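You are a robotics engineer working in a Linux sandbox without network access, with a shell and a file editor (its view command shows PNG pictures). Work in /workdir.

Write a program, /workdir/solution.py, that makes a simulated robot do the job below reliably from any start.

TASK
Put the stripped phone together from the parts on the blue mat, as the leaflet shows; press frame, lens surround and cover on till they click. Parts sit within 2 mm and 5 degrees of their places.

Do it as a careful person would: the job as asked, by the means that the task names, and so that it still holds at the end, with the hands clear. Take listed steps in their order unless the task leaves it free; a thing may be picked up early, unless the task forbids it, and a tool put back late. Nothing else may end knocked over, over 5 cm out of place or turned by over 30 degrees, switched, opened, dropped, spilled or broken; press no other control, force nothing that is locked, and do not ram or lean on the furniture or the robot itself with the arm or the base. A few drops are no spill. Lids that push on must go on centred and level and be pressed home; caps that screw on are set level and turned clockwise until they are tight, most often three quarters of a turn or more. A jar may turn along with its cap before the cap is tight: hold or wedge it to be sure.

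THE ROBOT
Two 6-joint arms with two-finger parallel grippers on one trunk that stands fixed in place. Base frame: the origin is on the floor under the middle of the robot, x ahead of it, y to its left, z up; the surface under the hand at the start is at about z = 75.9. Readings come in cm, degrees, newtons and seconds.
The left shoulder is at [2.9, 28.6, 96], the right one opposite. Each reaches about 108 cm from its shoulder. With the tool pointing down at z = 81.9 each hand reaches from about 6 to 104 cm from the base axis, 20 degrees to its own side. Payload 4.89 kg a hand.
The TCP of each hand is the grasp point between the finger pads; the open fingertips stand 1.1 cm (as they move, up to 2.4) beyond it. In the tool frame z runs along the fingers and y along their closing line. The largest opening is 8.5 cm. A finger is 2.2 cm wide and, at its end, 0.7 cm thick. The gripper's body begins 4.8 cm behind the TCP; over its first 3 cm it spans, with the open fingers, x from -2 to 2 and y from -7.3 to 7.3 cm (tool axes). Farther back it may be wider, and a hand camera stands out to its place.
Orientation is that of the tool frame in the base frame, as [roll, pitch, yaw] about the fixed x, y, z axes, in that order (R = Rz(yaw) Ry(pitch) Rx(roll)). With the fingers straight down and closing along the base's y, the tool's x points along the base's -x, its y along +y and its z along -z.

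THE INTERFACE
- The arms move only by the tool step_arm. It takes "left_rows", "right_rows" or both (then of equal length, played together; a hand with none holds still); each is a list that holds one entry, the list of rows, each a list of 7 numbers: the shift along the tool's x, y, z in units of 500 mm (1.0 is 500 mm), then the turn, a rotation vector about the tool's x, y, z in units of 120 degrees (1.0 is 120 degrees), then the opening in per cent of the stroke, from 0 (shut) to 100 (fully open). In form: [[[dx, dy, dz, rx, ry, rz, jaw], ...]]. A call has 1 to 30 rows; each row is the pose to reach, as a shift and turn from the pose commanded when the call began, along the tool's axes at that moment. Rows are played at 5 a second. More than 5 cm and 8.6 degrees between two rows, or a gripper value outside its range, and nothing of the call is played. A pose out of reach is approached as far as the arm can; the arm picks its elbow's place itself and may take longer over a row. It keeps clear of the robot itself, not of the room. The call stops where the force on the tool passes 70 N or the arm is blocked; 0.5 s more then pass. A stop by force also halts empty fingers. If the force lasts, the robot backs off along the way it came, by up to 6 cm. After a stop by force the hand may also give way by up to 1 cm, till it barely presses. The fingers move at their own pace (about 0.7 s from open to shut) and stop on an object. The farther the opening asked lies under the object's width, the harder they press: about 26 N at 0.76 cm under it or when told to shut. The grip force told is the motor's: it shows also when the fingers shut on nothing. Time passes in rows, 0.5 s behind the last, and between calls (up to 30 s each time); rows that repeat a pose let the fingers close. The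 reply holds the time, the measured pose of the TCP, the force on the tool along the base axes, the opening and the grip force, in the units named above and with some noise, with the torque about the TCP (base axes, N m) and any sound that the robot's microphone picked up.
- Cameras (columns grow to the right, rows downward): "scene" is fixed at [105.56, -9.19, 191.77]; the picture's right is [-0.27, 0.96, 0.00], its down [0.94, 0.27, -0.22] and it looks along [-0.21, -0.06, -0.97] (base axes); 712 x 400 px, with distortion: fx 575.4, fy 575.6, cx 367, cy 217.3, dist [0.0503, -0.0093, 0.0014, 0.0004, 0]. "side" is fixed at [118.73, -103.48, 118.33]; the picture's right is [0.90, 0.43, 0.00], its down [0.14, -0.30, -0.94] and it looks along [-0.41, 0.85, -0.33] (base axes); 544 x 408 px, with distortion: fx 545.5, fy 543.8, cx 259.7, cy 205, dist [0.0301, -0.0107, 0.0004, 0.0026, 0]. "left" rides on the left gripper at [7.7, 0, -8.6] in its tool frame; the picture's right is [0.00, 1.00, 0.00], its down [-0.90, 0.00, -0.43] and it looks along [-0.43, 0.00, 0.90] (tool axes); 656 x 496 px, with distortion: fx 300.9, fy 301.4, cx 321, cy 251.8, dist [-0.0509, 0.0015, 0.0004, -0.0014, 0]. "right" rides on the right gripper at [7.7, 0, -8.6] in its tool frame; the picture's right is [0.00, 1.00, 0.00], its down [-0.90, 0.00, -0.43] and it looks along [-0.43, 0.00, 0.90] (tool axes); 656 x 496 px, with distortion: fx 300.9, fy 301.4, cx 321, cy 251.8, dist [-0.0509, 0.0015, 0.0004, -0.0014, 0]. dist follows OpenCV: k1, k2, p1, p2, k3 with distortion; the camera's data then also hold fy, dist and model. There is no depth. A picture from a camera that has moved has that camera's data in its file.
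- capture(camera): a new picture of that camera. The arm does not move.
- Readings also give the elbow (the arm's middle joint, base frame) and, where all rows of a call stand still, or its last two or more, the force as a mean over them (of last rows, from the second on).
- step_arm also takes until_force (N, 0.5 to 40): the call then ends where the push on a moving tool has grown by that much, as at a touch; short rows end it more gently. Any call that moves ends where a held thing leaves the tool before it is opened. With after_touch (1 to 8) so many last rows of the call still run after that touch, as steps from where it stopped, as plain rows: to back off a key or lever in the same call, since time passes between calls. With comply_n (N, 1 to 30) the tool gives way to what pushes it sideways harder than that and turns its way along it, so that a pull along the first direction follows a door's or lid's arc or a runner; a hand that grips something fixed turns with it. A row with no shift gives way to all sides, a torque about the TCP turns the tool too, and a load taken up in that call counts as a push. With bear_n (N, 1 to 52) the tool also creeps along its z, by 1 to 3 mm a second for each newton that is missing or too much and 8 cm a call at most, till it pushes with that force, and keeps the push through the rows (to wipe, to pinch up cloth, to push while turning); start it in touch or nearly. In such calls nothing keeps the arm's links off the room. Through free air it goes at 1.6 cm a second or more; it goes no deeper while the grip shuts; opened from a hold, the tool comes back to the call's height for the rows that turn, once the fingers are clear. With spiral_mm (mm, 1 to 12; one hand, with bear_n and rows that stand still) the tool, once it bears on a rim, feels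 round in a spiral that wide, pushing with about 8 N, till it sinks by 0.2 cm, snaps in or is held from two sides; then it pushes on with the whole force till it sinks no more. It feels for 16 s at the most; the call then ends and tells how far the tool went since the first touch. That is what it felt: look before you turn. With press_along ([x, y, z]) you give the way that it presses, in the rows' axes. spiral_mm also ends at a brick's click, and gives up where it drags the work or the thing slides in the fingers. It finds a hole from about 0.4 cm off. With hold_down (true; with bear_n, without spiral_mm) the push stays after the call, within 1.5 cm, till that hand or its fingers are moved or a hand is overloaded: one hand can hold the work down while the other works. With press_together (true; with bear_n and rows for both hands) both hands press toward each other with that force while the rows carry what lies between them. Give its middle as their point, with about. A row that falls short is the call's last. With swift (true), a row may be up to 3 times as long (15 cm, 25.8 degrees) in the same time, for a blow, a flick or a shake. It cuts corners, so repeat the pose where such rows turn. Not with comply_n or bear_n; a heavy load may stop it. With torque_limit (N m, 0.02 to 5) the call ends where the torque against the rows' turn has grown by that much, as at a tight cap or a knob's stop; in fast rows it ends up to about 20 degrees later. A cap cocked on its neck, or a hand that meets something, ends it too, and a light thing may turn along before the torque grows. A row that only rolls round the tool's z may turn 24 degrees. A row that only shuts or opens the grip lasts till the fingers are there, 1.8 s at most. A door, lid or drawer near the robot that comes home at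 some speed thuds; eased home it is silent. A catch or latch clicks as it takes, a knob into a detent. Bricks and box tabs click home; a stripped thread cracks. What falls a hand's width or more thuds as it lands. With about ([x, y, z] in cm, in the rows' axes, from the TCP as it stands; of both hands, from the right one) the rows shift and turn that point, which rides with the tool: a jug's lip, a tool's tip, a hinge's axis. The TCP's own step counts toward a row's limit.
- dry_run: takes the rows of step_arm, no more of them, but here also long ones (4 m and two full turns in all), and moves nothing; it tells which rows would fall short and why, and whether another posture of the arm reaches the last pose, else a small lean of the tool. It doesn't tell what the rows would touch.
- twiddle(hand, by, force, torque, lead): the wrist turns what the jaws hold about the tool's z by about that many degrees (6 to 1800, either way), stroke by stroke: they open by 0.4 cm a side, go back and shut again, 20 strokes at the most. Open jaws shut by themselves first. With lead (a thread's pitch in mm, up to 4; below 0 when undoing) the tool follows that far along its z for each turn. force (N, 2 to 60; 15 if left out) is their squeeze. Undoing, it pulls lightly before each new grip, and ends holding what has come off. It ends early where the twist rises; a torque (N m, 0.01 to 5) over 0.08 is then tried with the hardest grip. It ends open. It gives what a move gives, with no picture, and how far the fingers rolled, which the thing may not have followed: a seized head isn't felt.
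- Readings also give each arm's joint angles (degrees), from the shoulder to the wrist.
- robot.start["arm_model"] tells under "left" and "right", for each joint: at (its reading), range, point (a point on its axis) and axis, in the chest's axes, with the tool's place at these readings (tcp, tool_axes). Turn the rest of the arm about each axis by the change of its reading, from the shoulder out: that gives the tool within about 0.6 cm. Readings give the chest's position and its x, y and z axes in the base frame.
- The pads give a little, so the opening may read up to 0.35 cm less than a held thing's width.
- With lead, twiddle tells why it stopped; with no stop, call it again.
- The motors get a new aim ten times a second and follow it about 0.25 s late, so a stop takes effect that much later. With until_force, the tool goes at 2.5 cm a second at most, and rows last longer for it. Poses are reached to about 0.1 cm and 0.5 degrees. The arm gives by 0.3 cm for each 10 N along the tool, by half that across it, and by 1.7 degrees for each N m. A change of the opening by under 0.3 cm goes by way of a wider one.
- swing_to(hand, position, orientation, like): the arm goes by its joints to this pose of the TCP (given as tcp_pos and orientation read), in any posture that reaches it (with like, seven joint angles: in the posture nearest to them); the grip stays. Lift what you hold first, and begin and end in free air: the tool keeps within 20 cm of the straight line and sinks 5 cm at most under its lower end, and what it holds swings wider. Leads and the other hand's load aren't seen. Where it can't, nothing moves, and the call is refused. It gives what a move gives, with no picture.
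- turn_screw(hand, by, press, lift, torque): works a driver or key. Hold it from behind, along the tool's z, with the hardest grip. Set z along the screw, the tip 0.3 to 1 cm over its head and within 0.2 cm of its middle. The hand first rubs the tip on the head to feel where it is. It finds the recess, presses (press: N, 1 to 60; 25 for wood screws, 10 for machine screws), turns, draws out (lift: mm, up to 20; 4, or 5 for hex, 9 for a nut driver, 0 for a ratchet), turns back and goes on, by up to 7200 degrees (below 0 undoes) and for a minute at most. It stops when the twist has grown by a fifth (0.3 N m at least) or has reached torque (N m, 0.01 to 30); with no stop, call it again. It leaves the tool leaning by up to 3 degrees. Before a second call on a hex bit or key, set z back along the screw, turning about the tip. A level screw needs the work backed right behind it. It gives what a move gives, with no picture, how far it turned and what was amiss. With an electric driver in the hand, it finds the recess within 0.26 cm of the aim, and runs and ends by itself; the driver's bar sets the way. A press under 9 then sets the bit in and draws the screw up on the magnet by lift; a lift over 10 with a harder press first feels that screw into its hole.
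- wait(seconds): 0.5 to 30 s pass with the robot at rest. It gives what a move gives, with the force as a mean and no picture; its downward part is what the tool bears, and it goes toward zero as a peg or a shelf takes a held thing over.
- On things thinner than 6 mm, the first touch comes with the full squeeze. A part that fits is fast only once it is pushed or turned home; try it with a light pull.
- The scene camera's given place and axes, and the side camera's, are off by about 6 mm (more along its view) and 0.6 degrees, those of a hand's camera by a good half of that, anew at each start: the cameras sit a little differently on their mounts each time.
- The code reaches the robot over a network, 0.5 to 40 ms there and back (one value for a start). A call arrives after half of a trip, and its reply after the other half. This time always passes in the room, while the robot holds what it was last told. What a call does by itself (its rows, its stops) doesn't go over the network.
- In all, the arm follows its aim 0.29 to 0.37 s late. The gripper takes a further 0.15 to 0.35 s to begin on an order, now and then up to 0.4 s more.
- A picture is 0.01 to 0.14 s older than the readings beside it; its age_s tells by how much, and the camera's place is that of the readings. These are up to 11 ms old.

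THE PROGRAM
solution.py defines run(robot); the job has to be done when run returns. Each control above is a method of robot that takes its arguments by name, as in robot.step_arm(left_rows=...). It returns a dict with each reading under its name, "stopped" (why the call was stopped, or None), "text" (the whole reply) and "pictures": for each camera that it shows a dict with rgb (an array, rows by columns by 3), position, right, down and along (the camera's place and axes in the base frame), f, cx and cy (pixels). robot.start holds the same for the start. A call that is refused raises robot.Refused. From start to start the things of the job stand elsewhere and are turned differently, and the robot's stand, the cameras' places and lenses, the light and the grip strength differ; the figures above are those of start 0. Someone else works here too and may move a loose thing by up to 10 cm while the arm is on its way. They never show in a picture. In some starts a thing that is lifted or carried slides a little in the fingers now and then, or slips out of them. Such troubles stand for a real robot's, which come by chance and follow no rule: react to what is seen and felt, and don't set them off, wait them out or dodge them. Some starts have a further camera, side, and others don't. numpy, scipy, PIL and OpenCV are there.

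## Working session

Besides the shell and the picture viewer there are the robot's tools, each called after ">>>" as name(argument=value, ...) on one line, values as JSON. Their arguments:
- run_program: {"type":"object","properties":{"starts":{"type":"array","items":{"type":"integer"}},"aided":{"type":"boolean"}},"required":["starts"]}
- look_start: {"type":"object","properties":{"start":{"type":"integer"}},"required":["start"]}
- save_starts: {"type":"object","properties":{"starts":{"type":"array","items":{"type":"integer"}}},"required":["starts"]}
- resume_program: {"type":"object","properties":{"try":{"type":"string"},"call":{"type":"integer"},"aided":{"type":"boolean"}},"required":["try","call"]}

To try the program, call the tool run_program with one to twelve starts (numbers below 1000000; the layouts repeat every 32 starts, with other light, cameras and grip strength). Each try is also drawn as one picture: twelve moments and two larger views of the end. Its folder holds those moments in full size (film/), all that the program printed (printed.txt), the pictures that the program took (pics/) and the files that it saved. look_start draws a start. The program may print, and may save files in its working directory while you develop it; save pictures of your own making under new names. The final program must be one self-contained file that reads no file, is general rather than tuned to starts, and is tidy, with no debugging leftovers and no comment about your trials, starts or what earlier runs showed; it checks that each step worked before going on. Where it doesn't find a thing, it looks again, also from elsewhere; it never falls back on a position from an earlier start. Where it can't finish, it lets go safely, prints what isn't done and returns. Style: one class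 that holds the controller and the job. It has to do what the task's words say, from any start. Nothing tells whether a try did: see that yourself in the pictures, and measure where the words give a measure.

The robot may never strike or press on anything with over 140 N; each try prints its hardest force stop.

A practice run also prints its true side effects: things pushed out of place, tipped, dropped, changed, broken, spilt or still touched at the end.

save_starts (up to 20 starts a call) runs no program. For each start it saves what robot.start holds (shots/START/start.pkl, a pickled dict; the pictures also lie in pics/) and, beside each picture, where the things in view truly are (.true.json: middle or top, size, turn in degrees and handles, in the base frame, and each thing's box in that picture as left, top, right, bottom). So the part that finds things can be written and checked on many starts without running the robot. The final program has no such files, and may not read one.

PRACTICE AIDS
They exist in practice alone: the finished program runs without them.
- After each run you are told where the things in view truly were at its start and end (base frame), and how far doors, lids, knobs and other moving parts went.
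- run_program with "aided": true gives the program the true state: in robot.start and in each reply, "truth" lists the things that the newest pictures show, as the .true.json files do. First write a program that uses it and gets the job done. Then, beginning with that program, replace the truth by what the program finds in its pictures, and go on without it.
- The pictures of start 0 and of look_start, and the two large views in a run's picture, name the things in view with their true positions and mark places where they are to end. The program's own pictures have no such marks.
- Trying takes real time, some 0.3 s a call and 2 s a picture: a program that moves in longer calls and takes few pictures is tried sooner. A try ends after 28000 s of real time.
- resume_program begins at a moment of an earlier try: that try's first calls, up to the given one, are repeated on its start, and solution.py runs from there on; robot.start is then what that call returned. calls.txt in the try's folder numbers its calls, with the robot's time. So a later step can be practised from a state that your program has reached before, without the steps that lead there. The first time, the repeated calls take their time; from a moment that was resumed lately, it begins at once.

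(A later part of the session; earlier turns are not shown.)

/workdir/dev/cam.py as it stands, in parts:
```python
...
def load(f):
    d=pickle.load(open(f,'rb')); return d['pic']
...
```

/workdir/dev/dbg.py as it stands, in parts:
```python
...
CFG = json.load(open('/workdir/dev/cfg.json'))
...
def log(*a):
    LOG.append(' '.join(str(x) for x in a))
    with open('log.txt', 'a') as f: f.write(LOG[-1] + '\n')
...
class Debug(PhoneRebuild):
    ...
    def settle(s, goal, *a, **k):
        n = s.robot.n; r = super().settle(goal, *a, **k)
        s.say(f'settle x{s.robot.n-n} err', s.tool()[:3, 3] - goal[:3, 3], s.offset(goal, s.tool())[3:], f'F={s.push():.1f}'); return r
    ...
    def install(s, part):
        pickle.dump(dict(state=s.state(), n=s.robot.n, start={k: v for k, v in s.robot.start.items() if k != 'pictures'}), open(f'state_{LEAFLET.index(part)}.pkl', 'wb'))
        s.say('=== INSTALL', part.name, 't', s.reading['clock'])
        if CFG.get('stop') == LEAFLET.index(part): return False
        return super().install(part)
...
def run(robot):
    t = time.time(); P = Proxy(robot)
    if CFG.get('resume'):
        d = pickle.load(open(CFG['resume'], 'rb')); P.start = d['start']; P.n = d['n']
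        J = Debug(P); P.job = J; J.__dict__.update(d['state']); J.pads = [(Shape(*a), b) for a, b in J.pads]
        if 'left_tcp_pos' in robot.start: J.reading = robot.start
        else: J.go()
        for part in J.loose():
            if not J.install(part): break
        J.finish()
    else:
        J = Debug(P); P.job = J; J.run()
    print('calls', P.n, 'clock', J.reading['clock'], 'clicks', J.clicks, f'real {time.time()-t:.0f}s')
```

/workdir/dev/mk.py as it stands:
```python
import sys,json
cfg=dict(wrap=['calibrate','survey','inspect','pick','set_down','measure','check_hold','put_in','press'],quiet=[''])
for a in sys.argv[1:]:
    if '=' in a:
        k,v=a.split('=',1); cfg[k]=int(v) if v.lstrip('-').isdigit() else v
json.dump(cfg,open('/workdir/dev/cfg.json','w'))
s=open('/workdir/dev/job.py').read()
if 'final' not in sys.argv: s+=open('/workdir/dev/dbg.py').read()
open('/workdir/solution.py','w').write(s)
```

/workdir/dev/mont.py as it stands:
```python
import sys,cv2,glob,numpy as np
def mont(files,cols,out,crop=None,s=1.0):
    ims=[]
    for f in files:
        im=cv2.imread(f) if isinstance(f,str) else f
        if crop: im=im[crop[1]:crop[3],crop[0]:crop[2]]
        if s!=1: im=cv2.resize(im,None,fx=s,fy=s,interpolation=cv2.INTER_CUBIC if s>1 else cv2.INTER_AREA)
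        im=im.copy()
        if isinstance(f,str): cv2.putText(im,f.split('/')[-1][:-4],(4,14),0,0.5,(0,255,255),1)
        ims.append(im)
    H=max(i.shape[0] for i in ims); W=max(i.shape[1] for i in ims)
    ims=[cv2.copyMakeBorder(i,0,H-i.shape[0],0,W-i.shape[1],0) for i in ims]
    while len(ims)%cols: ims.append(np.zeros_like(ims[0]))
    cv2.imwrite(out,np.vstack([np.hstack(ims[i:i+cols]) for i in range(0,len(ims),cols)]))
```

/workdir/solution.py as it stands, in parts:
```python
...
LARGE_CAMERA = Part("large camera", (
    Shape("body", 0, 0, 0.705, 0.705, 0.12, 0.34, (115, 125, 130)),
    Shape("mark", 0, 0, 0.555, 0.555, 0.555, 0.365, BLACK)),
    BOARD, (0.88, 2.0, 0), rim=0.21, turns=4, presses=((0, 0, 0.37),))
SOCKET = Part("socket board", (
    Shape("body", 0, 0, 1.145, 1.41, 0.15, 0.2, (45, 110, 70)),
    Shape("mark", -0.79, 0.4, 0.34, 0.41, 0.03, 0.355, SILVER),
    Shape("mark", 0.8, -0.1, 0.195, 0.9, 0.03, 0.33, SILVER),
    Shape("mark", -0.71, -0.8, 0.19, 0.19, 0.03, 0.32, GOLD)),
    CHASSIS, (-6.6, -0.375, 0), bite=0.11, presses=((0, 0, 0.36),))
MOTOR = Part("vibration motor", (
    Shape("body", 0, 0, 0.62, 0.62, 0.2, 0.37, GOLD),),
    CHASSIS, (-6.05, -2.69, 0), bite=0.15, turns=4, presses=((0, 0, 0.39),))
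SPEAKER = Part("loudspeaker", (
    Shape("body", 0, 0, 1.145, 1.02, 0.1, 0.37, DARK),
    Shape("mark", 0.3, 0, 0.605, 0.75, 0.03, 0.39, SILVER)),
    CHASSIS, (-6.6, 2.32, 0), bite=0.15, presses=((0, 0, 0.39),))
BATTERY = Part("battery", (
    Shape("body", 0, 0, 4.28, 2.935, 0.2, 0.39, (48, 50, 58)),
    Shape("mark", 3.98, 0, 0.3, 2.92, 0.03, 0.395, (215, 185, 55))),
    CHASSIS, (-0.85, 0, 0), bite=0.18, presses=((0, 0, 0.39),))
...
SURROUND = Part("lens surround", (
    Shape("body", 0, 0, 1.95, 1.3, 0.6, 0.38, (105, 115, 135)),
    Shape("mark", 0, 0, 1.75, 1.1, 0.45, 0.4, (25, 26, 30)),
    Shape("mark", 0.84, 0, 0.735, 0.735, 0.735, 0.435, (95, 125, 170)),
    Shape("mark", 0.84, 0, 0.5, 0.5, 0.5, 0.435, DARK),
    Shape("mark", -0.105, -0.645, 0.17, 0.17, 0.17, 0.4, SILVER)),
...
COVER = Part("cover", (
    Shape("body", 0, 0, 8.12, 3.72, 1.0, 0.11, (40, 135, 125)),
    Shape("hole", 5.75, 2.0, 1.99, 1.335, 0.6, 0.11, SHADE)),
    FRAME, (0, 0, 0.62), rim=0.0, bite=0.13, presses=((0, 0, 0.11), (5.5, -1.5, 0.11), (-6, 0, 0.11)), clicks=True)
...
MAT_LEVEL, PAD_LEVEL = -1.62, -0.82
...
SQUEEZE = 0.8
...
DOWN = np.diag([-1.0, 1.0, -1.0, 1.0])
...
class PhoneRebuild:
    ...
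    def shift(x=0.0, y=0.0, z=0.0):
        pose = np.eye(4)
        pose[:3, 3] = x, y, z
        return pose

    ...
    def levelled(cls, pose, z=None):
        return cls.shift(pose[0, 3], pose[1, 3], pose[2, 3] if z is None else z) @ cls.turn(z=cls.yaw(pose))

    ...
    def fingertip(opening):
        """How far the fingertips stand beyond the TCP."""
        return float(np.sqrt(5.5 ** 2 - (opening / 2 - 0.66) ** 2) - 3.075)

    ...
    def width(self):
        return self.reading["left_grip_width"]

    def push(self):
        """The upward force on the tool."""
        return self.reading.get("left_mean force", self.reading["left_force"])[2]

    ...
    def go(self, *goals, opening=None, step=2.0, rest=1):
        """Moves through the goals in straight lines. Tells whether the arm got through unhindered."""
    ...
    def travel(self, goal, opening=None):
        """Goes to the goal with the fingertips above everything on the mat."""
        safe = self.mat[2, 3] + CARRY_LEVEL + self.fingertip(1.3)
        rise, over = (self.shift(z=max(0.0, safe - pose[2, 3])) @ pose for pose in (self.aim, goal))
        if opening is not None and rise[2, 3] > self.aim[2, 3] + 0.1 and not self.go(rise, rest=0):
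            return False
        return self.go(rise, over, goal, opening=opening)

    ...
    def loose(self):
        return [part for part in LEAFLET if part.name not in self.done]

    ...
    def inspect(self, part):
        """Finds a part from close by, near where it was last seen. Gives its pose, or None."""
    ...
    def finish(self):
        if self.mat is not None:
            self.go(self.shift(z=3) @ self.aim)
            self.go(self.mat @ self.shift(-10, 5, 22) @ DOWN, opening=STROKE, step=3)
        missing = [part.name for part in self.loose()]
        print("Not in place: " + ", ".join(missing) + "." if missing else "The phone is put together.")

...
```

>>> resume_program(try="008_start5", call=66, aided=true)

```text
start 5: the program ran to its end; ended at 352 s after 114 calls; force stops 0; side effects: none; picture: runs/009_start5/film.png
truly, at the start (base frame, cm): logic board middle [80.6, 11.0, 77.5], turned -90.0 degrees; large camera middle [81.3, 3.2, 77.5], turned -90.0 degrees; small camera middle [81.3, -1.8, 77.5], turned -90.0 degrees; socket board middle [75.3, 3.2, 77.5], turned -90.0 degrees; phone loudspeaker middle [75.3, -2.3, 77.5], turned -90.0 degrees; vibration motor middle [68.3, -2.3, 77.5], turned -90.0 degrees; phone battery middle [70.3, 11.5, 77.5], turned -90.0 degrees; inner frame middle [72.8, 36.8, 77.6], turned -90.0 degrees; lens surround middle [68.3, 3.2, 77.5], turned -90.0 degrees; teal phone cover middle [74.6, 48.3, 77.4], turned -90.0 degrees; phone rebuild leaflet middle [66.2, -33.6, 89.2], turned -99.0 degrees; phone chassis middle [72.8, 24.0, 78.2], turned -90.0 degrees; blue repair mat middle [72.8, 24.0, 77.1], turned -90.0 degrees; electric glue remover middle [88.3, -12.2, 77.2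], turned -38.0 degrees; opened phone middle [91.1, -25.2, 76.6], turned -9.0 degrees; charging port middle [89.9, -32.7, 76.7], slid to -0.0 (shut 0.0, open 0.0)
truly, at the end (base frame, cm): logic board middle [78.6, 23.9, 78.3], turned -90.0 degrees; large camera middle [81.4, 3.1, 77.5], turned -96.0 degrees; small camera middle [77.7, 25.9, 78.4], turned -90.0 degrees; socket board middle [75.3, 3.2, 77.5], turned -90.0 degrees; phone loudspeaker middle [75.3, -2.3, 77.5], turned -90.0 degrees; vibration motor middle [68.3, -2.3, 77.5], turned -90.0 degrees; phone battery middle [70.3, 11.5, 77.5], turned -90.0 degrees; inner frame middle [72.8, 36.8, 77.6], turned -90.0 degrees; lens surround middle [68.3, 3.2, 77.5], turned -90.0 degrees; teal phone cover middle [74.6, 48.3, 77.4], turned -90.0 degrees; phone chassis middle [72.8, 24.0, 78.2], turned -90.0 degrees; blue repair mat middle [72.8, 24.0, 77.1], turned -90.0 degrees; phone rebuild leaflet middle [66.2, -33.6, 89.2], turned -99.0 degrees; glue remover switch middle [87.8, -11.7, 78.7], slid to 0.0 (shut 0.0, open 0.6); screw tray middle [92.5, 40.0, 76.6], turned -86.0 degrees; electric glue remover middle [88.3, -12.2, 77.2], turned -38.0 degrees
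truly, parts that move: charging port slides from 0 (shut) to 0 (open) mm: -0 at the start, -0 to -0 on the way, -0 at the end; screwdriver swivel turns from 0 (shut) to 360 (open) degrees: 0 at the start, 0 to 0 on the way, 0 at the end; glue remover switch slides from 0 (shut) to 6 (open) mm: 0 at the start, 0 to 0 on the way, 0 at the end; glue remover rod turns from 0 (shut) to 360 (open) degrees: 0 at the start, 0 to 0 on the way, 0 at the end
Not in place: large camera, socket board, vibration motor, loudspeaker, battery, inner frame, lens surround, cover.
calls 180 clock 352.2 clicks 0 real 264s
```

```bash
cd /workdir/runs/009_start5; cut -c1-230 log.txt | head -90; ls
```

```text
[66] === INSTALL small camera t 137.7
[69]  fit logic board v69 n=1 share=0.82 [ 5.821 -0.029 -0.     0.    -0.    -0.103] moved [ 0.097 -0.069  0.    -0.    -0.     0.016]
[69] measure logic board -> True
[71]  search small camera 0.59@[  8.5 -25.7  85.8] 0.19@[  7.8 -25.7  85.8] 0.19@[ 12.  -24.6   0. ]
[71]  fit small camera v71 n=1 share=1.00 [  8.475 -25.761  -0.82   -0.      0.      0.147] moved [ 0.017 -0.055  0.    -0.    -0.     4.34 ]
[73]  fit small camera v73 n=2 share=0.88 [  8.614 -25.824  -1.033  -0.      0.     -0.117] moved [ 0.138 -0.063 -0.213  0.    -0.    -0.264]
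[73] inspect small camera -> [81.41  -1.92  77.109  0.    -0.    -0.129]
[75]  settle x1 err [ 0.034  0.009 -0.007] [ 0.    -0.1    0.071] F=0.1
[76]  grip 0.39 -> 1.21 g=30.1 F=[0.08, -0.04, 0.05] tips=-0.840
[77] pick small camera -> [  0.039   0.      2.618  -0.    180.     -0.   ]
[79]   fit small camera v79 n=1 share=0.37 [ 4.843  2.047  1.477  0.005 -0.208 -0.154] moved [-0.037  0.002 -0.     0.    -0.002 -0.01 ]
[79]  check_hold small camera -> None
[85]  settle x6 err [-0.021  0.019  0.007] [ 0.    -0.1    0.085] F=-0.0
[88]  feel(3) x3 tips=0.310 at [4.952 1.951] [0.41, 0.8, 4.14] clicks 0
[89]  grip 1.81 -> 1.8 g=0.2 F=[0.04, 0.03, 0.11] tips=0.335
[90] put_in small camera -> None
[93]  fit small camera v93 n=1 share=0.48 [ 5.261  1.983 -0.     0.    -0.    -0.281] moved [ 0.307  0.012  0.     0.    -0.    -0.178]
[93] measure small camera -> True
[99]  feel(5) x5 tips=0.383 at [4.972 1.97 ] [-0.94, 0.17, 5.61] clicks 0
[99] press small camera -> 0.032688794576338887
[99] === INSTALL large camera t 193.4
[102]  fit logic board v102 n=1 share=0.77 [ 5.761 -0.048 -0.     0.    -0.    -0.036] moved [-0.06  -0.019  0.    -0.    -0.     0.067]
[102] measure logic board -> True
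[104]  search large camera 0.35@[  8.5 -20.8  88.5] 0.13@[ 12.4 -24.6   0. ] 0.12@[ 12.4 -19.9   0. ]
[104]  fit large camera v104 n=1 share=0.79 [  8.526 -20.806  -0.82   -0.      0.     -0.241] moved [-0.023 -0.009 -0.    -0.    -0.     1.248]
[106]  fit large camera v106 n=2 share=0.86 [  8.477 -20.796  -0.803  -0.      0.     -0.674] moved [-0.05   0.009  0.017 -0.    -0.    -0.433]
[106]  fit large camera v106 n=2 share=0.84 [  8.486 -20.797  -0.82   -0.      0.     -0.689] moved [ 0.009 -0.     0.    -0.    -0.    -0.015]
[106] inspect large camera -> [81.283  3.107 77.323 -0.    -0.    -0.701]
[108]  settle x1 err [ 0.037  0.048 -0.02 ] [-0.    -0.1   -0.001] F=0.0
[109]  grip 0.61 -> 0.59 g=0.0 F=[-0.08, -0.27, 3.12] tips=-0.438
[110]  grip 1.19 -> 1.21 g=0.3 F=[-0.22, 0.28, 2.62] tips=-0.560
[111] pick large camera -> None
[114]  fit logic board v114 n=1 share=0.80 [ 5.776 -0.082 -0.     0.    -0.    -0.557] moved [ 0.015 -0.034  0.     0.    -0.    -0.521]
[114] measure logic board -> True
[116]  search large camera 0.35@[  8.6 -20.8  88.5] 0.13@[ 12.5 -24.8   0. ] 0.12@[ 12.5 -19.7   0. ]
[116]  fit large camera v116 n=1 share=0.81 [  8.553 -20.771  -0.82   -0.      0.     -0.344] moved [-0.004  0.026 -0.     0.     0.     1.146]
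[118]  fit large camera v118 n=2 share=0.84 [  8.573 -20.784  -0.882  -0.      0.     -0.611] moved [ 0.02  -0.013 -0.062  0.    -0.    -0.268]
[118]  fit large camera v118 n=2 share=0.84 [  8.538 -20.782  -0.82   -0.      0.     -1.078] moved [-0.035  0.002 -0.     0.     0.    -0.467]
[118] inspect large camera -> [81.335  3.122 77.323  0.     0.    -1.09 ]
[122]  settle x3 err [-0.042 -0.018  0.008] [ 0.   -0.1   0.01] F=0.0
[123]  grip 0.61 -> 0.61 g=0.1 F=[-0.2, 0.45, 2.85] tips=-0.431
[124]  grip 1.21 -> 1.21 g=0.1 F=[-0.1, -0.07, 1.01] tips=-0.542
[125] pick large camera -> None
[128]  fit logic board v128 n=1 share=0.79 [ 5.755 -0.072 -0.     0.    -0.    -0.211] moved [-0.021  0.011  0.    -0.    -0.     0.347]
[128] measure logic board -> True
[130]  search large camera 0.36@[  8.5 -20.8  88.5]
[130]  fit large camera v130 n=1 share=0.82 [  8.508 -20.818  -0.82   -0.      0.     -1.942] moved [-0.028 -0.038 -0.     0.     0.    -0.453]
[132]  fit large camera v132 n=2 share=0.84 [  8.537 -20.831  -0.878  -0.      0.     -1.964] moved [ 0.029 -0.012 -0.058 -0.    -0.    -0.021]
[132]  fit large camera v132 n=2 share=0.84 [  8.504 -20.828  -0.82   -0.      0.     -2.052] moved [-0.033  0.003 -0.    -0.    -0.    -0.088]
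[132] inspect large camera -> [81.301  3.076 77.323 -0.    -0.    -2.064]
[134]  settle x1 err [-0.006  0.007 -0.002] [ 0.1   -0.1    0.136] F=0.1
[135]  grip 0.61 -> 0.64 g=0.3 F=[-0.21, -0.07, 2.52] tips=-0.422
[136]  grip 1.24 -> 1.24 g=0.0 F=[-0.16, 0.08, 1.1] tips=-0.532
[137] pick large camera -> None
[140]  fit logic board v140 n=1 share=0.80 [ 5.766 -0.059 -0.     0.    -0.    -0.446] moved [ 0.011  0.013  0.     0.    -0.    -0.235]
[140] measure logic board -> True
[142]  search large camera 0.36@[  8.6 -20.9  88.5] 0.14@[ 12.4 -19.9   0. ]
[142]  fit large camera v142 n=1 share=0.81 [  8.598 -20.885  -0.82   -0.      0.     -5.954] moved [-0.047  0.011 -0.    -0.     0.    -4.465]
[144]  fit large camera v144 n=2 share=0.82 [  8.645 -20.9    -0.894  -0.      0.     -5.123] moved [ 0.048 -0.01  -0.074 -0.    -0.     0.831]
[144]  fit large camera v144 n=2 share=0.80 [  8.604 -20.895  -0.82   -0.      0.     -5.343] moved [-0.041  0.002 -0.    -0.    -0.    -0.22 ]
[144] inspect large camera -> [81.401  3.009 77.323 -0.    -0.    -5.355]
[147]  settle x2 err [-0.025  0.016 -0.002] [ 0.    -0.1    0.045] F=0.2
[148]  grip 0.61 -> 0.59 g=0.1 F=[-0.11, 0.25, 2.93] tips=-0.430
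[149]  grip 1.19 -> 1.2 g=0.4 F=[-0.3, -0.12, 2.74] tips=-0.562
[150] pick large camera -> None
[153]  fit logic board v153 n=1 share=0.75 [ 5.776 -0.065 -0.     0.    -0.    -0.248] moved [ 0.01  -0.006  0.    -0.    -0.     0.198]
[153] measure logic board -> True
[155]  search large camera 0.35@[  8.6 -20.9  80.5] 0.13@[ 12.4 -20.5   0. ]
[155]  fit large camera v155 n=1 share=0.80 [  8.595 -20.919  -0.82   -0.      0.     -6.908] moved [-0.005 -0.025 -0.    -0.     0.     2.626]
[157]  fit large camera v157 n=2 share=0.81 [  8.597 -20.903  -0.801  -0.      0.     -5.525] moved [-0.     0.015  0.019 -0.     0.     1.383]
[157]  fit large camera v157 n=2 share=0.81 [  8.607 -20.905  -0.82   -0.      0.     -5.517] moved [ 0.01  -0.001  0.    -0.     0.     0.009]
[157] inspect large camera -> [81.404  2.999 77.323 -0.     0.    -5.528]
[162]  settle x4 err [-0.081  0.036  0.014] [ 0.1   -0.1   -0.028] F=-0.2
[163]  grip 0.61 -> 0.35 g=0.2 F=[0.04, 0.18, 2.31] tips=-0.425
[164]  grip 0.95 -> 1.0 g=0.9 F=[-0.46, 0.13, 3.01] tips=-0.524
[165] pick large camera -> None
[168]  fit logic board v168 n=1 share=0.73 [ 5.787 -0.073  0.     0.    -0.    -0.272] moved [ 0.011 -0.009  0.    -0.    -0.    -0.024]
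[168] measure logic board -> True
[170]  search large camera 0.33@[  8.6 -20.9  80.5] 0.13@[ 12.5 -20.3   0. ]
[170]  fit large camera v170 n=1 share=0.77 [  8.616 -20.913  -0.82   -0.      0.     -6.482] moved [ 0.01  -0.007 -0.    -0.     0.     3.053]
[172]  fit large camera v172 n=2 share=0.80 [  8.617 -20.915  -0.829  -0.      0.     -6.343] moved [ 0.001 -0.001 -0.009 -0.     0.     0.139]
[172]  fit large camera v172 n=2 share=0.80 [  8.611 -20.913  -0.82   -0.      0.     -6.321] moved [-0.006  0.001 -0.     0.     0.     0.021]
[172] inspect large camera -> [81.408  2.991 77.323  0.     0.    -6.333]
[175]  settle x2 err [-0.035 -0.009 -0.003] [-0.2    0.    -0.033] F=0.0
[176]  grip 0.61 -> 0.59 g=0.0 F=[0.05, -0.02, 3.03] tips=-0.421
[177]  grip 1.19 -> 1.2 g=0.3 F=[-0.28, -0.12, 2.62] tips=-0.553
[178] pick large camera -> None
calls.txt
f0069_logic_board.jpg
f0071_small_camera.jpg
f0073_small_camera.jpg
f0079_small_camera.jpg
f0093_small_camera.jpg
f0102_logic_board.jpg
f0104_large_camera.jpg
f0106_large_camera.jpg
f0114_logic_board.jpg
f0116_large_camera.jpg
f0118_large_camera.jpg
f0128_logic_board.jpg
f0130_large_camera.jpg
f0132_large_camera.jpg
f0140_logic_board.jpg
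f0142_large_camera.jpg
f0144_large_camera.jpg
f0153_logic_board.jpg
f0155_large_camera.jpg
f0157_large_camera.jpg
f0168_logic_board.jpg
f0170_large_camera.jpg
f0172_large_camera.jpg
film
film.png
log.txt
pics
printed.txt
solution.py
state_1.pkl
state_2.pkl
steps.txt
v0069.pkl
v0071.pkl
v0073.pkl
v0079.pkl
v0093.pkl
v0102.pkl
v0104.pkl
v0106.pkl
v0114.pkl
v0116.pkl
v0118.pkl
v0128.pkl
v0130.pkl
v0132.pkl
v0140.pkl
v0142.pkl
v0144.pkl
v0153.pkl
v0155.pkl
v0157.pkl
v0168.pkl
v0170.pkl
v0172.pkl
```

```bash
cd /workdir; python3 -c "
import sys; sys.path.insert(0,'dev')
from mont import mont
import glob
f=sorted(glob.glob('runs/009_start5/f0*.jpg'))[:8]
mont(f,4,'pics/a.png',s=0.75)
"; sed -n 1,60p runs/009_start5/steps.txt | sed -n '5,10p;28,36p' | cut -c1-220
```

```text
74 t=150.3 p=[81.34, -1.91, 80.5] o=[180.0, 0.1, 179.8] F=[0.0, -0.4, 0.2] M=[0.0, 0.03, 0.0] w=1.97 g=0.0 aim=[81.28 -1.79 82.75]
75 t=152.2 p=[81.45, -1.84, 79.73] o=[180.0, 0.1, 179.8] F=[-0.03, 0.12, 0.05] M=[-0.01, -0.01, -0.01] w=1.97 g=0.1 aim=[81.42 -1.85 80.54]
76 t=154.3 p=[81.46, -1.84, 79.73] o=[180.0, 0.1, 179.8] F=[0.08, -0.04, 0.05] M=[0.02, 0.01, -0.02] w=1.21 g=30.1 aim=[81.42 -1.85 79.74]
77 t=155.4 p=[81.38, -1.89, 80.78] o=[180.0, 0.1, 179.8] F=[-0.1, 0.0, -0.1] M=[-0.01, -0.03, 0.02] w=1.21 g=30.4 aim=[81.42 -1.85 79.74]
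78 t=159.7 p=[77.76, 25.98, 82.24] o=[180.0, 0.1, 179.8] F=[-0.9, 0.1, -0.6] M=[-0.01, -0.01, -0.02] w=1.21 g=30.2 aim=[81.42 -1.85 80.74]
80 t=161.9 p=[77.87, 25.94, 81.12] o=[180.0, 0.1, 179.9] F=[-0.2, 0.28, -0.3] M=[0.03, 0.0, 0.01] w=1.21 g=30.1 aim=[77.8  25.95 82.17]
99 t=193.4 p=[77.78, 25.93, 80.92] o=[180.0, 0.2, 179.9] F=[-0.94, 0.17, 5.61] M=[-0.01, 0.01, 0.0] w=0.0 g=28.8 aim=[77.76 25.93 80.74]
100 t=194.3 p=[77.68, 25.86, 82.36] o=[180.0, 0.2, 179.8] F=[0.5, -0.1, 0.0] M=[0.0, -0.01, 0.02] w=0.0 g=28.8 aim=[77.76 25.93 80.63]
101 t=196.8 p=[81.06, 25.86, 83.07] o=[180.0, 0.1, 179.8] F=[0.33, -0.13, -0.31] M=[0.0, 0.01, -0.02] w=8.48 g=0.0 aim=[77.76 25.93 82.28]
103 t=200.9 p=[80.28, 7.2, 87.05] o=[180.0, 0.1, 179.8] F=[0.01, -0.24, 0.0] M=[0.0, -0.01, 0.01] w=4.47 g=0.0 aim=[81.01 25.93 82.95]
105 t=203.1 p=[81.37, 3.16, 82.91] o=[180.0, 0.1, 179.8] F=[0.52, -0.3, -0.33] M=[0.03, 0.0, 0.02] w=4.47 g=0.1 aim=[80.35  7.16 86.97]
107 t=205.3 p=[81.34, 3.26, 80.76] o=[180.0, 0.1, 179.3] F=[0.2, 0.0, 0.7] M=[-0.01, 0.03, 0.02] w=2.2 g=0.1 aim=[81.33  3.15 82.77]
108 t=207.2 p=[81.33, 3.21, 79.95] o=[180.0, 0.1, 179.3] F=[-0.22, -0.04, 0.03] M=[0.03, 0.02, 0.0] w=2.2 g=0.1 aim=[81.29  3.16 80.77]
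109 t=213.7 p=[81.32, 3.19, 80.12] o=[180.0, 0.2, 179.3] F=[-0.08, -0.27, 3.12] M=[0.0, 0.02, -0.02] w=0.59 g=0.0 aim=[81.29  3.16 79.97]
110 t=215.8 p=[81.32, 3.2, 80.01] o=[180.0, 0.2, 179.3] F=[-0.22, 0.28, 2.62] M=[0.01, -0.05, 0.02] w=1.21 g=0.3 aim=[81.29  3.16 79.97]
```

View /workdir/pics/a.png

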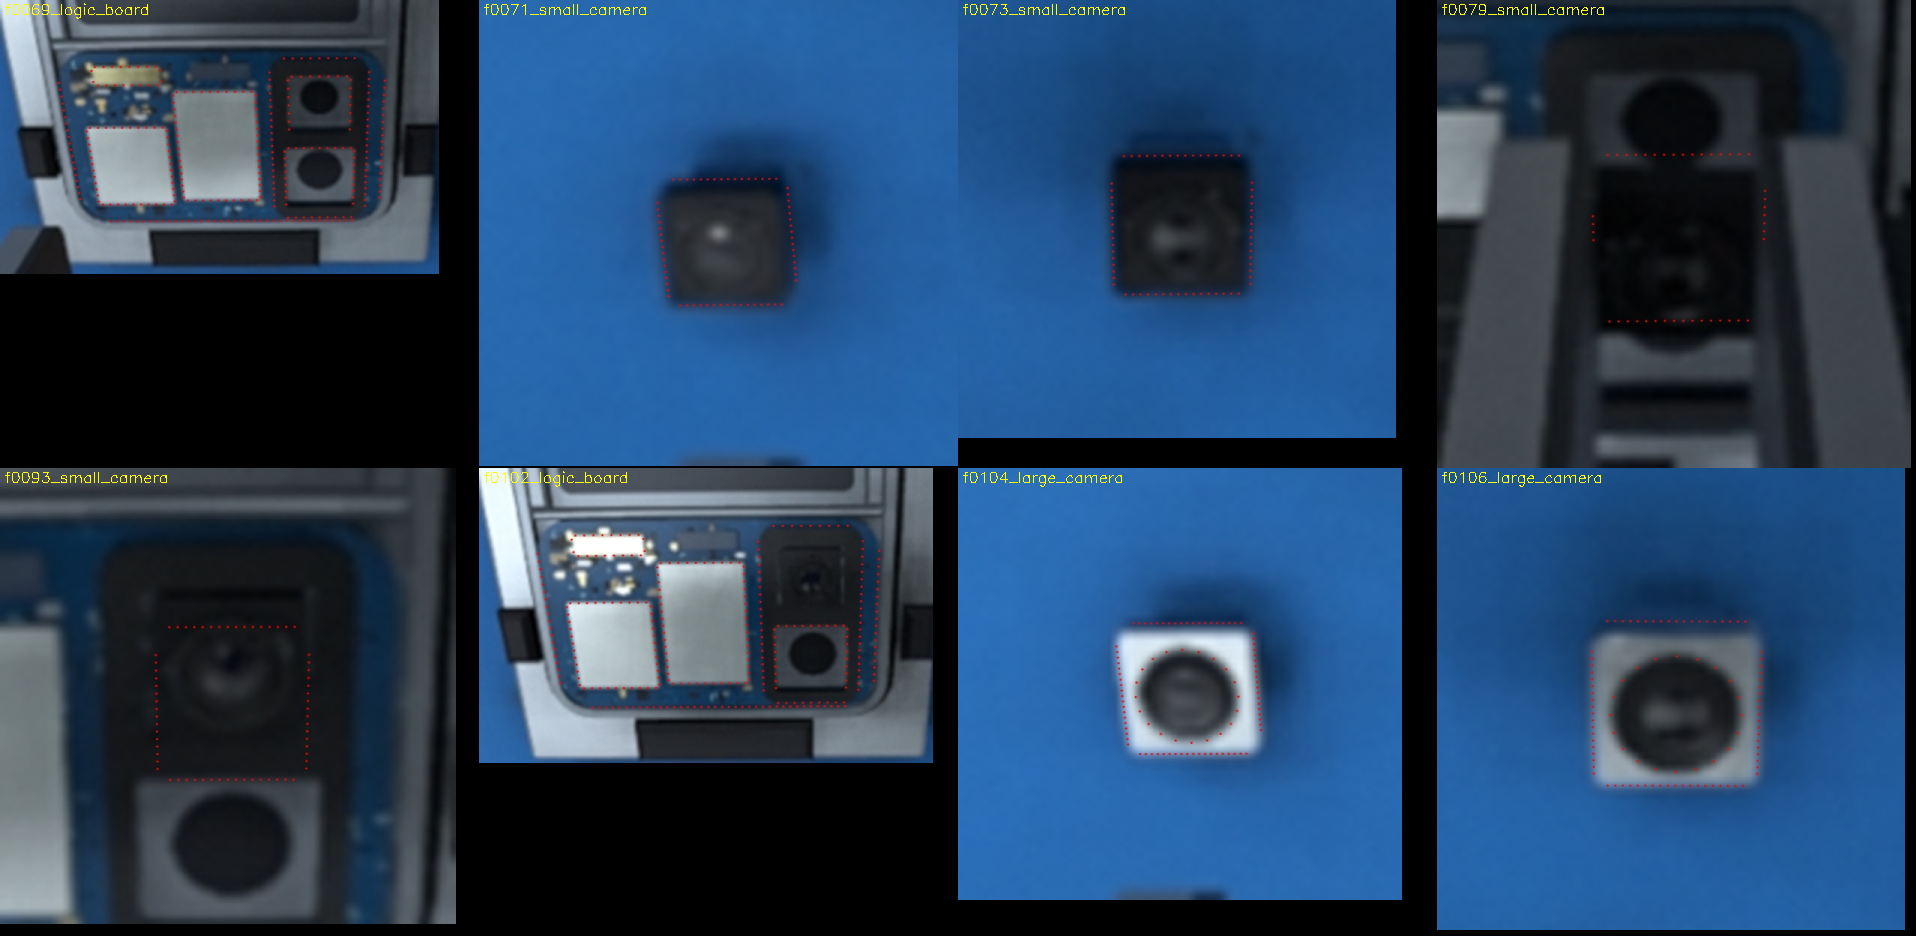

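```bash
cd /workdir; python3 - <<'EOF'
s=open('dev/dbg.py').read()
s=s.replace("""        for part in J.loose():
            if not J.install(part): break
        J.finish()
""","""        if CFG.get('exp'):
            exec(open(CFG['exp']).read(), globals() | {'J': J})
        else:
            for part in J.loose():
                if not J.install(part): break
            J.finish()
""")
open('dev/dbg.py','w').write(s)
EOF
cat > dev/exp1.py <<'EOF'
for part in (LARGE_CAMERA, MOTOR, SPEAKER, SOCKET, SURROUND, BATTERY, COVER):
    pose = J.inspect(part)
    if pose is None: continue
    pose = J.levelled(pose, J.mat[2,3] + PAD_LEVEL)
    w = 2*part.shapes[0].half_y; top = part.shapes[0].z
    first = True
    for h in {SOCKET:(0.04,0.08,0.11,0.14,0.17), COVER:(-0.05,0,0.03,0.06)}.get(part,(0.1,0.14,0.17,0.2,0.23,0.26,0.29)):
        tool = pose @ J.shift(z=h + J.fingertip(w)) @ DOWN
        if first: J.travel(J.shift(z=0.8) @ tool, opening=w+0.7); first = False
        J.settle(tool, 0.15, 0.015)
        z0 = J.tool()[2,3] - J.fingertip(w) - pose[2,3]; t0 = J.reading['clock']
        J.go(opening=w - SQUEEZE, rest=2); J.go(rest=4)
        log(f'RESULT {part.name} tips {z0:.3f} -> {J.tool()[2,3] - J.fingertip(w) - pose[2,3]:.3f} width {J.width()} of {w:.2f} g={J.reading["left_finger_force"]} F={J.push():.1f} dt={J.reading["clock"]-t0:.1f}')
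        bad = J.width() < w - 0.5
        if bad: J.go(J.shift(z=0.6) @ J.aim); break
        J.go(opening=w+0.7, rest=2)
EOF
python3 dev/mk.py resume=/workdir/runs/009_start5/state_2.pkl exp=/workdir/dev/exp1.py; sed -n 97,101p runs/009_start5/calls.txt
```

```text
97 190.2 s step_arm
98 191.9 s step_arm
99 193.4 s step_arm
100 194.3 s step_arm
101 196.8 s step_arm
```

>>> resume_program(try="009_start5", call=99, aided=true)

```text
start 5: the program ran to its end; ended at 544 s after 218 calls; force stops 0; side effects: none; picture: runs/010_start5/film.png
truly, at the start (base frame, cm): logic board middle [80.6, 11.0, 77.5], turned -90.0 degrees; large camera middle [81.3, 3.2, 77.5], turned -90.0 degrees; small camera middle [81.3, -1.8, 77.5], turned -90.0 degrees; socket board middle [75.3, 3.2, 77.5], turned -90.0 degrees; phone loudspeaker middle [75.3, -2.3, 77.5], turned -90.0 degrees; vibration motor middle [68.3, -2.3, 77.5], turned -90.0 degrees; phone battery middle [70.3, 11.5, 77.5], turned -90.0 degrees; inner frame middle [72.8, 36.8, 77.6], turned -90.0 degrees; lens surround middle [68.3, 3.2, 77.5], turned -90.0 degrees; teal phone cover middle [74.6, 48.3, 77.4], turned -90.0 degrees; phone rebuild leaflet middle [66.2, -33.6, 89.2], turned -99.0 degrees; phone chassis middle [72.8, 24.0, 78.2], turned -90.0 degrees; blue repair mat middle [72.8, 24.0, 77.1], turned -90.0 degrees; electric glue remover middle [88.3, -12.2, 77.2], turned -38.0 degrees; opened phone middle [91.1, -25.2, 76.6], turned -9.0 degrees; charging port middle [89.9, -32.7, 76.7], slid to -0.0 (shut 0.0, open 0.0)
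truly, at the end (base frame, cm): logic board middle [78.6, 23.9, 78.3], turned -90.0 degrees; large camera middle [81.3, 3.1, 77.5], turned -92.0 degrees; small camera middle [77.6, 25.9, 78.5], turned -90.0 degrees; socket board middle [75.2, 3.5, 77.5], turned -90.0 degrees; phone loudspeaker middle [75.2, -2.3, 77.5], turned -91.0 degrees; vibration motor middle [68.3, -2.7, 77.5], turned -92.0 degrees; phone battery middle [70.3, 11.0, 77.5], turned -90.0 degrees; inner frame middle [72.8, 36.8, 77.6], turned -90.0 degrees; lens surround middle [68.3, 3.5, 77.5], turned -90.0 degrees; teal phone cover middle [74.6, 47.9, 77.4], turned -90.0 degrees; alcohol jar middle [92.0, 57.5, 79.2], turned -90.0 degrees; jar lid middle [92.0, 57.5, 82.1], turned -90.0 degrees; screw tray middle [92.5, 40.0, 76.6], turned -86.0 degrees; blue repair mat middle [72.8, 24.0, 77.1], turned -90.0 degrees; phone chassis middle [72.9, 24.0, 78.2], turned -90.0 degrees; phone rebuild leaflet middle [66.2, -33.6, 89.2], turned -99.0 degrees
truly, parts that move: charging port slides from 0 (shut) to 0 (open) mm: -0 at the start, -0 to -0 on the way, -0 at the end; screwdriver swivel turns from 0 (shut) to 360 (open) degrees: 0 at the start, 0 to 0 on the way, 0 at the end; glue remover rod turns from 0 (shut) to 360 (open) degrees: 0 at the start, 0 to 0 on the way, 0 at the end; glue remover switch slides from 0 (shut) to 6 (open) mm: 0 at the start, 0 to 0 on the way, 0 at the end
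calls 317 clock 543.6 clicks 0 real 490s
```

```bash
cd /workdir; grep -E "RESULT|TEXT|fit" runs/010_start5/log.txt | cut -c1-200
```

```text
[102]  fit large camera v102 n=1 share=0.83 [  8.528 -20.817  -0.82   -0.      0.     -0.364] moved [-0.021 -0.02  -0.    -0.    -0.     1.125]
[104]  fit large camera v104 n=2 share=0.84 [  8.518 -20.816  -0.838  -0.      0.     -0.688] moved [-0.011  0.001 -0.018 -0.     0.    -0.324]
[104]  fit large camera v104 n=2 share=0.84 [  8.503 -20.816  -0.82   -0.      0.     -0.62 ] moved [-0.014  0.    -0.    -0.     0.     0.068]
RESULT large camera tips 0.090 -> 0.090 width 1.41 of 1.41 g=29.0 F=-0.1 dt=3.0
RESULT large camera tips 0.130 -> 0.370 width 0.6 of 1.41 g=0.1 F=4.6 dt=7.5
[118]  fit vibration motor v118 n=1 share=0.75 [ -4.474 -26.314  -0.82   -0.      0.     -0.059] moved [-0.034 -0.042 -0.    -0.    -0.    -0.07 ]
[120]  fit vibration motor v120 n=2 share=0.75 [ -4.39  -26.294  -0.729  -0.      0.     -0.118] moved [ 0.084  0.02   0.091  0.     0.    -0.06 ]
[120]  fit vibration motor v120 n=2 share=0.75 [ -4.348 -26.304  -0.82   -0.      0.     -0.285] moved [ 0.043 -0.01   0.    -0.     0.    -0.166]
RESULT vibration motor tips 0.100 -> 0.100 width 1.25 of 1.24 g=32.0 F=0.2 dt=3.0
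RESULT vibration motor tips 0.150 -> 0.320 width 0.02 of 1.24 g=28.9 F=4.0 dt=3.0
  [136] TEXT stopped in row 2 (left hand): the held thing left the tool; the commanded pose is now the measured one stopped in row 2 (left hand): the held thing left the tool; the commanded pose is no
[139]  fit loudspeaker v139 n=1 share=0.97 [  2.531 -26.289  -0.82   -0.      0.      0.061] moved [-0.004  0.051  0.     0.    -0.     0.049]
[141]  fit loudspeaker v141 n=2 share=0.96 [  2.55  -26.307  -0.876  -0.      0.      0.171] moved [ 0.019 -0.017 -0.056 -0.    -0.     0.11 ]
[141]  fit loudspeaker v141 n=2 share=0.92 [  2.526 -26.302  -0.82   -0.      0.     -0.009] moved [-0.024  0.005 -0.     0.    -0.    -0.179]
RESULT loudspeaker tips 0.106 -> 0.116 width 2.04 of 2.04 g=31.0 F=0.3 dt=2.9
RESULT loudspeaker tips 0.126 -> 0.136 width 2.04 of 2.04 g=30.4 F=0.1 dt=3.4
RESULT loudspeaker tips 0.156 -> 0.166 width 2.03 of 2.04 g=30.7 F=0.0 dt=3.0
RESULT loudspeaker tips 0.196 -> 0.196 width 2.03 of 2.04 g=30.9 F=0.0 dt=3.0
RESULT loudspeaker tips 0.246 -> 0.246 width 2.04 of 2.04 g=30.2 F=-0.2 dt=3.0
RESULT loudspeaker tips 0.266 -> 0.266 width 1.98 of 2.04 g=22.5 F=0.0 dt=3.7
RESULT loudspeaker tips 0.296 -> 0.276 width 2.0 of 2.04 g=22.9 F=0.1 dt=3.6
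[198]  fit socket board v198 n=1 share=0.72 [  2.522 -20.805  -0.82   -0.      0.     -0.039] moved [-0.021  0.009 -0.     0.    -0.    -0.051]
[200]  fit socket board v200 n=2 share=0.73 [  2.533 -20.814  -0.852  -0.      0.     -0.102] moved [ 0.011 -0.009 -0.032  0.    -0.    -0.063]
[200]  fit socket board v200 n=2 share=0.77 [  2.511 -20.812  -0.82   -0.      0.     -0.247] moved [-0.022  0.002 -0.     0.    -0.    -0.145]
RESULT socket board tips 0.051 -> 0.061 width 2.8 of 2.82 g=29.5 F=0.0 dt=3.2
RESULT socket board tips 0.071 -> 0.081 width 2.8 of 2.82 g=30.8 F=0.1 dt=3.0
RESULT socket board tips 0.121 -> 0.121 width 2.8 of 2.82 g=27.3 F=0.1 dt=3.6
RESULT socket board tips 0.151 -> 0.391 width 2.0 of 2.82 g=0.7 F=4.4 dt=3.4
[228]  fit lens surround v228 n=1 share=0.89 [ -4.487 -20.819  -0.82   -0.      0.      0.032] moved [-0.035  0.049 -0.     0.    -0.     0.021]
[230]  fit lens surround v230 n=2 share=0.87 [ -4.481 -20.823  -0.839  -0.      0.     -0.026] moved [ 0.006 -0.004 -0.019  0.    -0.    -0.059]
[230]  fit lens surround v230 n=2 share=0.88 [ -4.49  -20.82   -0.82   -0.      0.     -0.009] moved [-0.01   0.003 -0.     0.     0.     0.017]
RESULT lens surround tips 0.091 -> 0.101 width 2.59 of 2.60 g=30.2 F=0.1 dt=3.2
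RESULT lens surround tips 0.151 -> 0.151 width 2.6 of 2.60 g=30.7 F=0.2 dt=3.0
RESULT lens surround tips 0.151 -> 0.151 width 2.58 of 2.60 g=31.2 F=-0.1 dt=3.0
RESULT lens surround tips 0.211 -> 0.211 width 2.59 of 2.60 g=30.8 F=0.1 dt=3.0
RESULT lens surround tips 0.231 -> 0.391 width 1.8 of 2.60 g=1.1 F=3.8 dt=3.2
[272]  fit battery v272 n=1 share=0.94 [ -2.464 -12.505  -0.82   -0.      0.      0.184] moved [ 0.132 -0.175  0.    -0.    -0.     0.172]
[274]  fit battery v274 n=2 share=0.94 [ -2.494 -12.524  -0.766  -0.      0.      0.108] moved [-0.031 -0.019  0.053  0.    -0.    -0.075]
[274]  fit battery v274 n=2 share=0.93 [ -2.452 -12.515  -0.82   -0.      0.      0.051] moved [ 0.043  0.009  0.     0.    -0.    -0.057]
RESULT battery tips 0.091 -> 0.111 width 5.92 of 5.87 g=30.5 F=0.0 dt=3.2
RESULT battery tips 0.151 -> 0.191 width 5.89 of 5.87 g=30.5 F=-0.2 dt=3.0
RESULT battery tips 0.161 -> 0.221 width 5.12 of 5.87 g=0.5 F=2.0 dt=3.0
[298]  fit cover v298 n=1 share=0.94 [ 1.812 24.312 -0.82  -0.     0.    -0.   ] moved [-0.146  0.032  0.     0.    -0.    -0.012]
[300]  fit cover v300 n=2 share=0.96 [ 1.8   24.311 -0.795 -0.     0.     0.028] moved [-0.012 -0.001  0.025  0.    -0.     0.028]
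[300]  fit cover v300 n=2 share=0.97 [ 1.808 24.315 -0.82  -0.     0.    -0.019] moved [ 0.008  0.004  0.     0.    -0.    -0.047]
RESULT cover tips -0.062 -> -0.032 width 7.41 of 7.44 g=27.0 F=0.1 dt=3.0
RESULT cover tips -0.012 -> 0.228 width 6.79 of 7.44 g=4.5 F=5.8 dt=3.0
  [317] TEXT stopped in row 2 (left hand): the held thing left the tool; the commanded pose is now the measured one stopped in row 2 (left hand): the held thing left the tool; the commanded pose is no
```

```bash
cd /workdir; python3 -c "
import sys; sys.path.insert(0,'dev')
from mont import mont
import glob,pickle,cv2
ims=[]
for k in (69,93,102,114,140,168):
    v=pickle.load(open(f'runs/009_start5/v{k:04d}.pkl','rb'))['view'][0]
    v=(255*(v/255.)**0.6).astype('uint8')
    ims.append(v[170:330,250:410,::-1] if k!=69 else v[190:350,250:410,::-1])
mont(ims,3,'pics/a.png',s=3.5)
"; grep -h -A8 '"small camera"' runs/009_start5/pics/*left.true.json | head -5; ls runs/009_start5/pics | head
```

```text
087_left.json
087_left.png
090_left.json
090_left.png
092_left.json
092_left.png
099_left.json
099_left.png
115_left.json
115_left.pnggrep: runs/009_start5/pics/*left.true.json: No such file or directory
```

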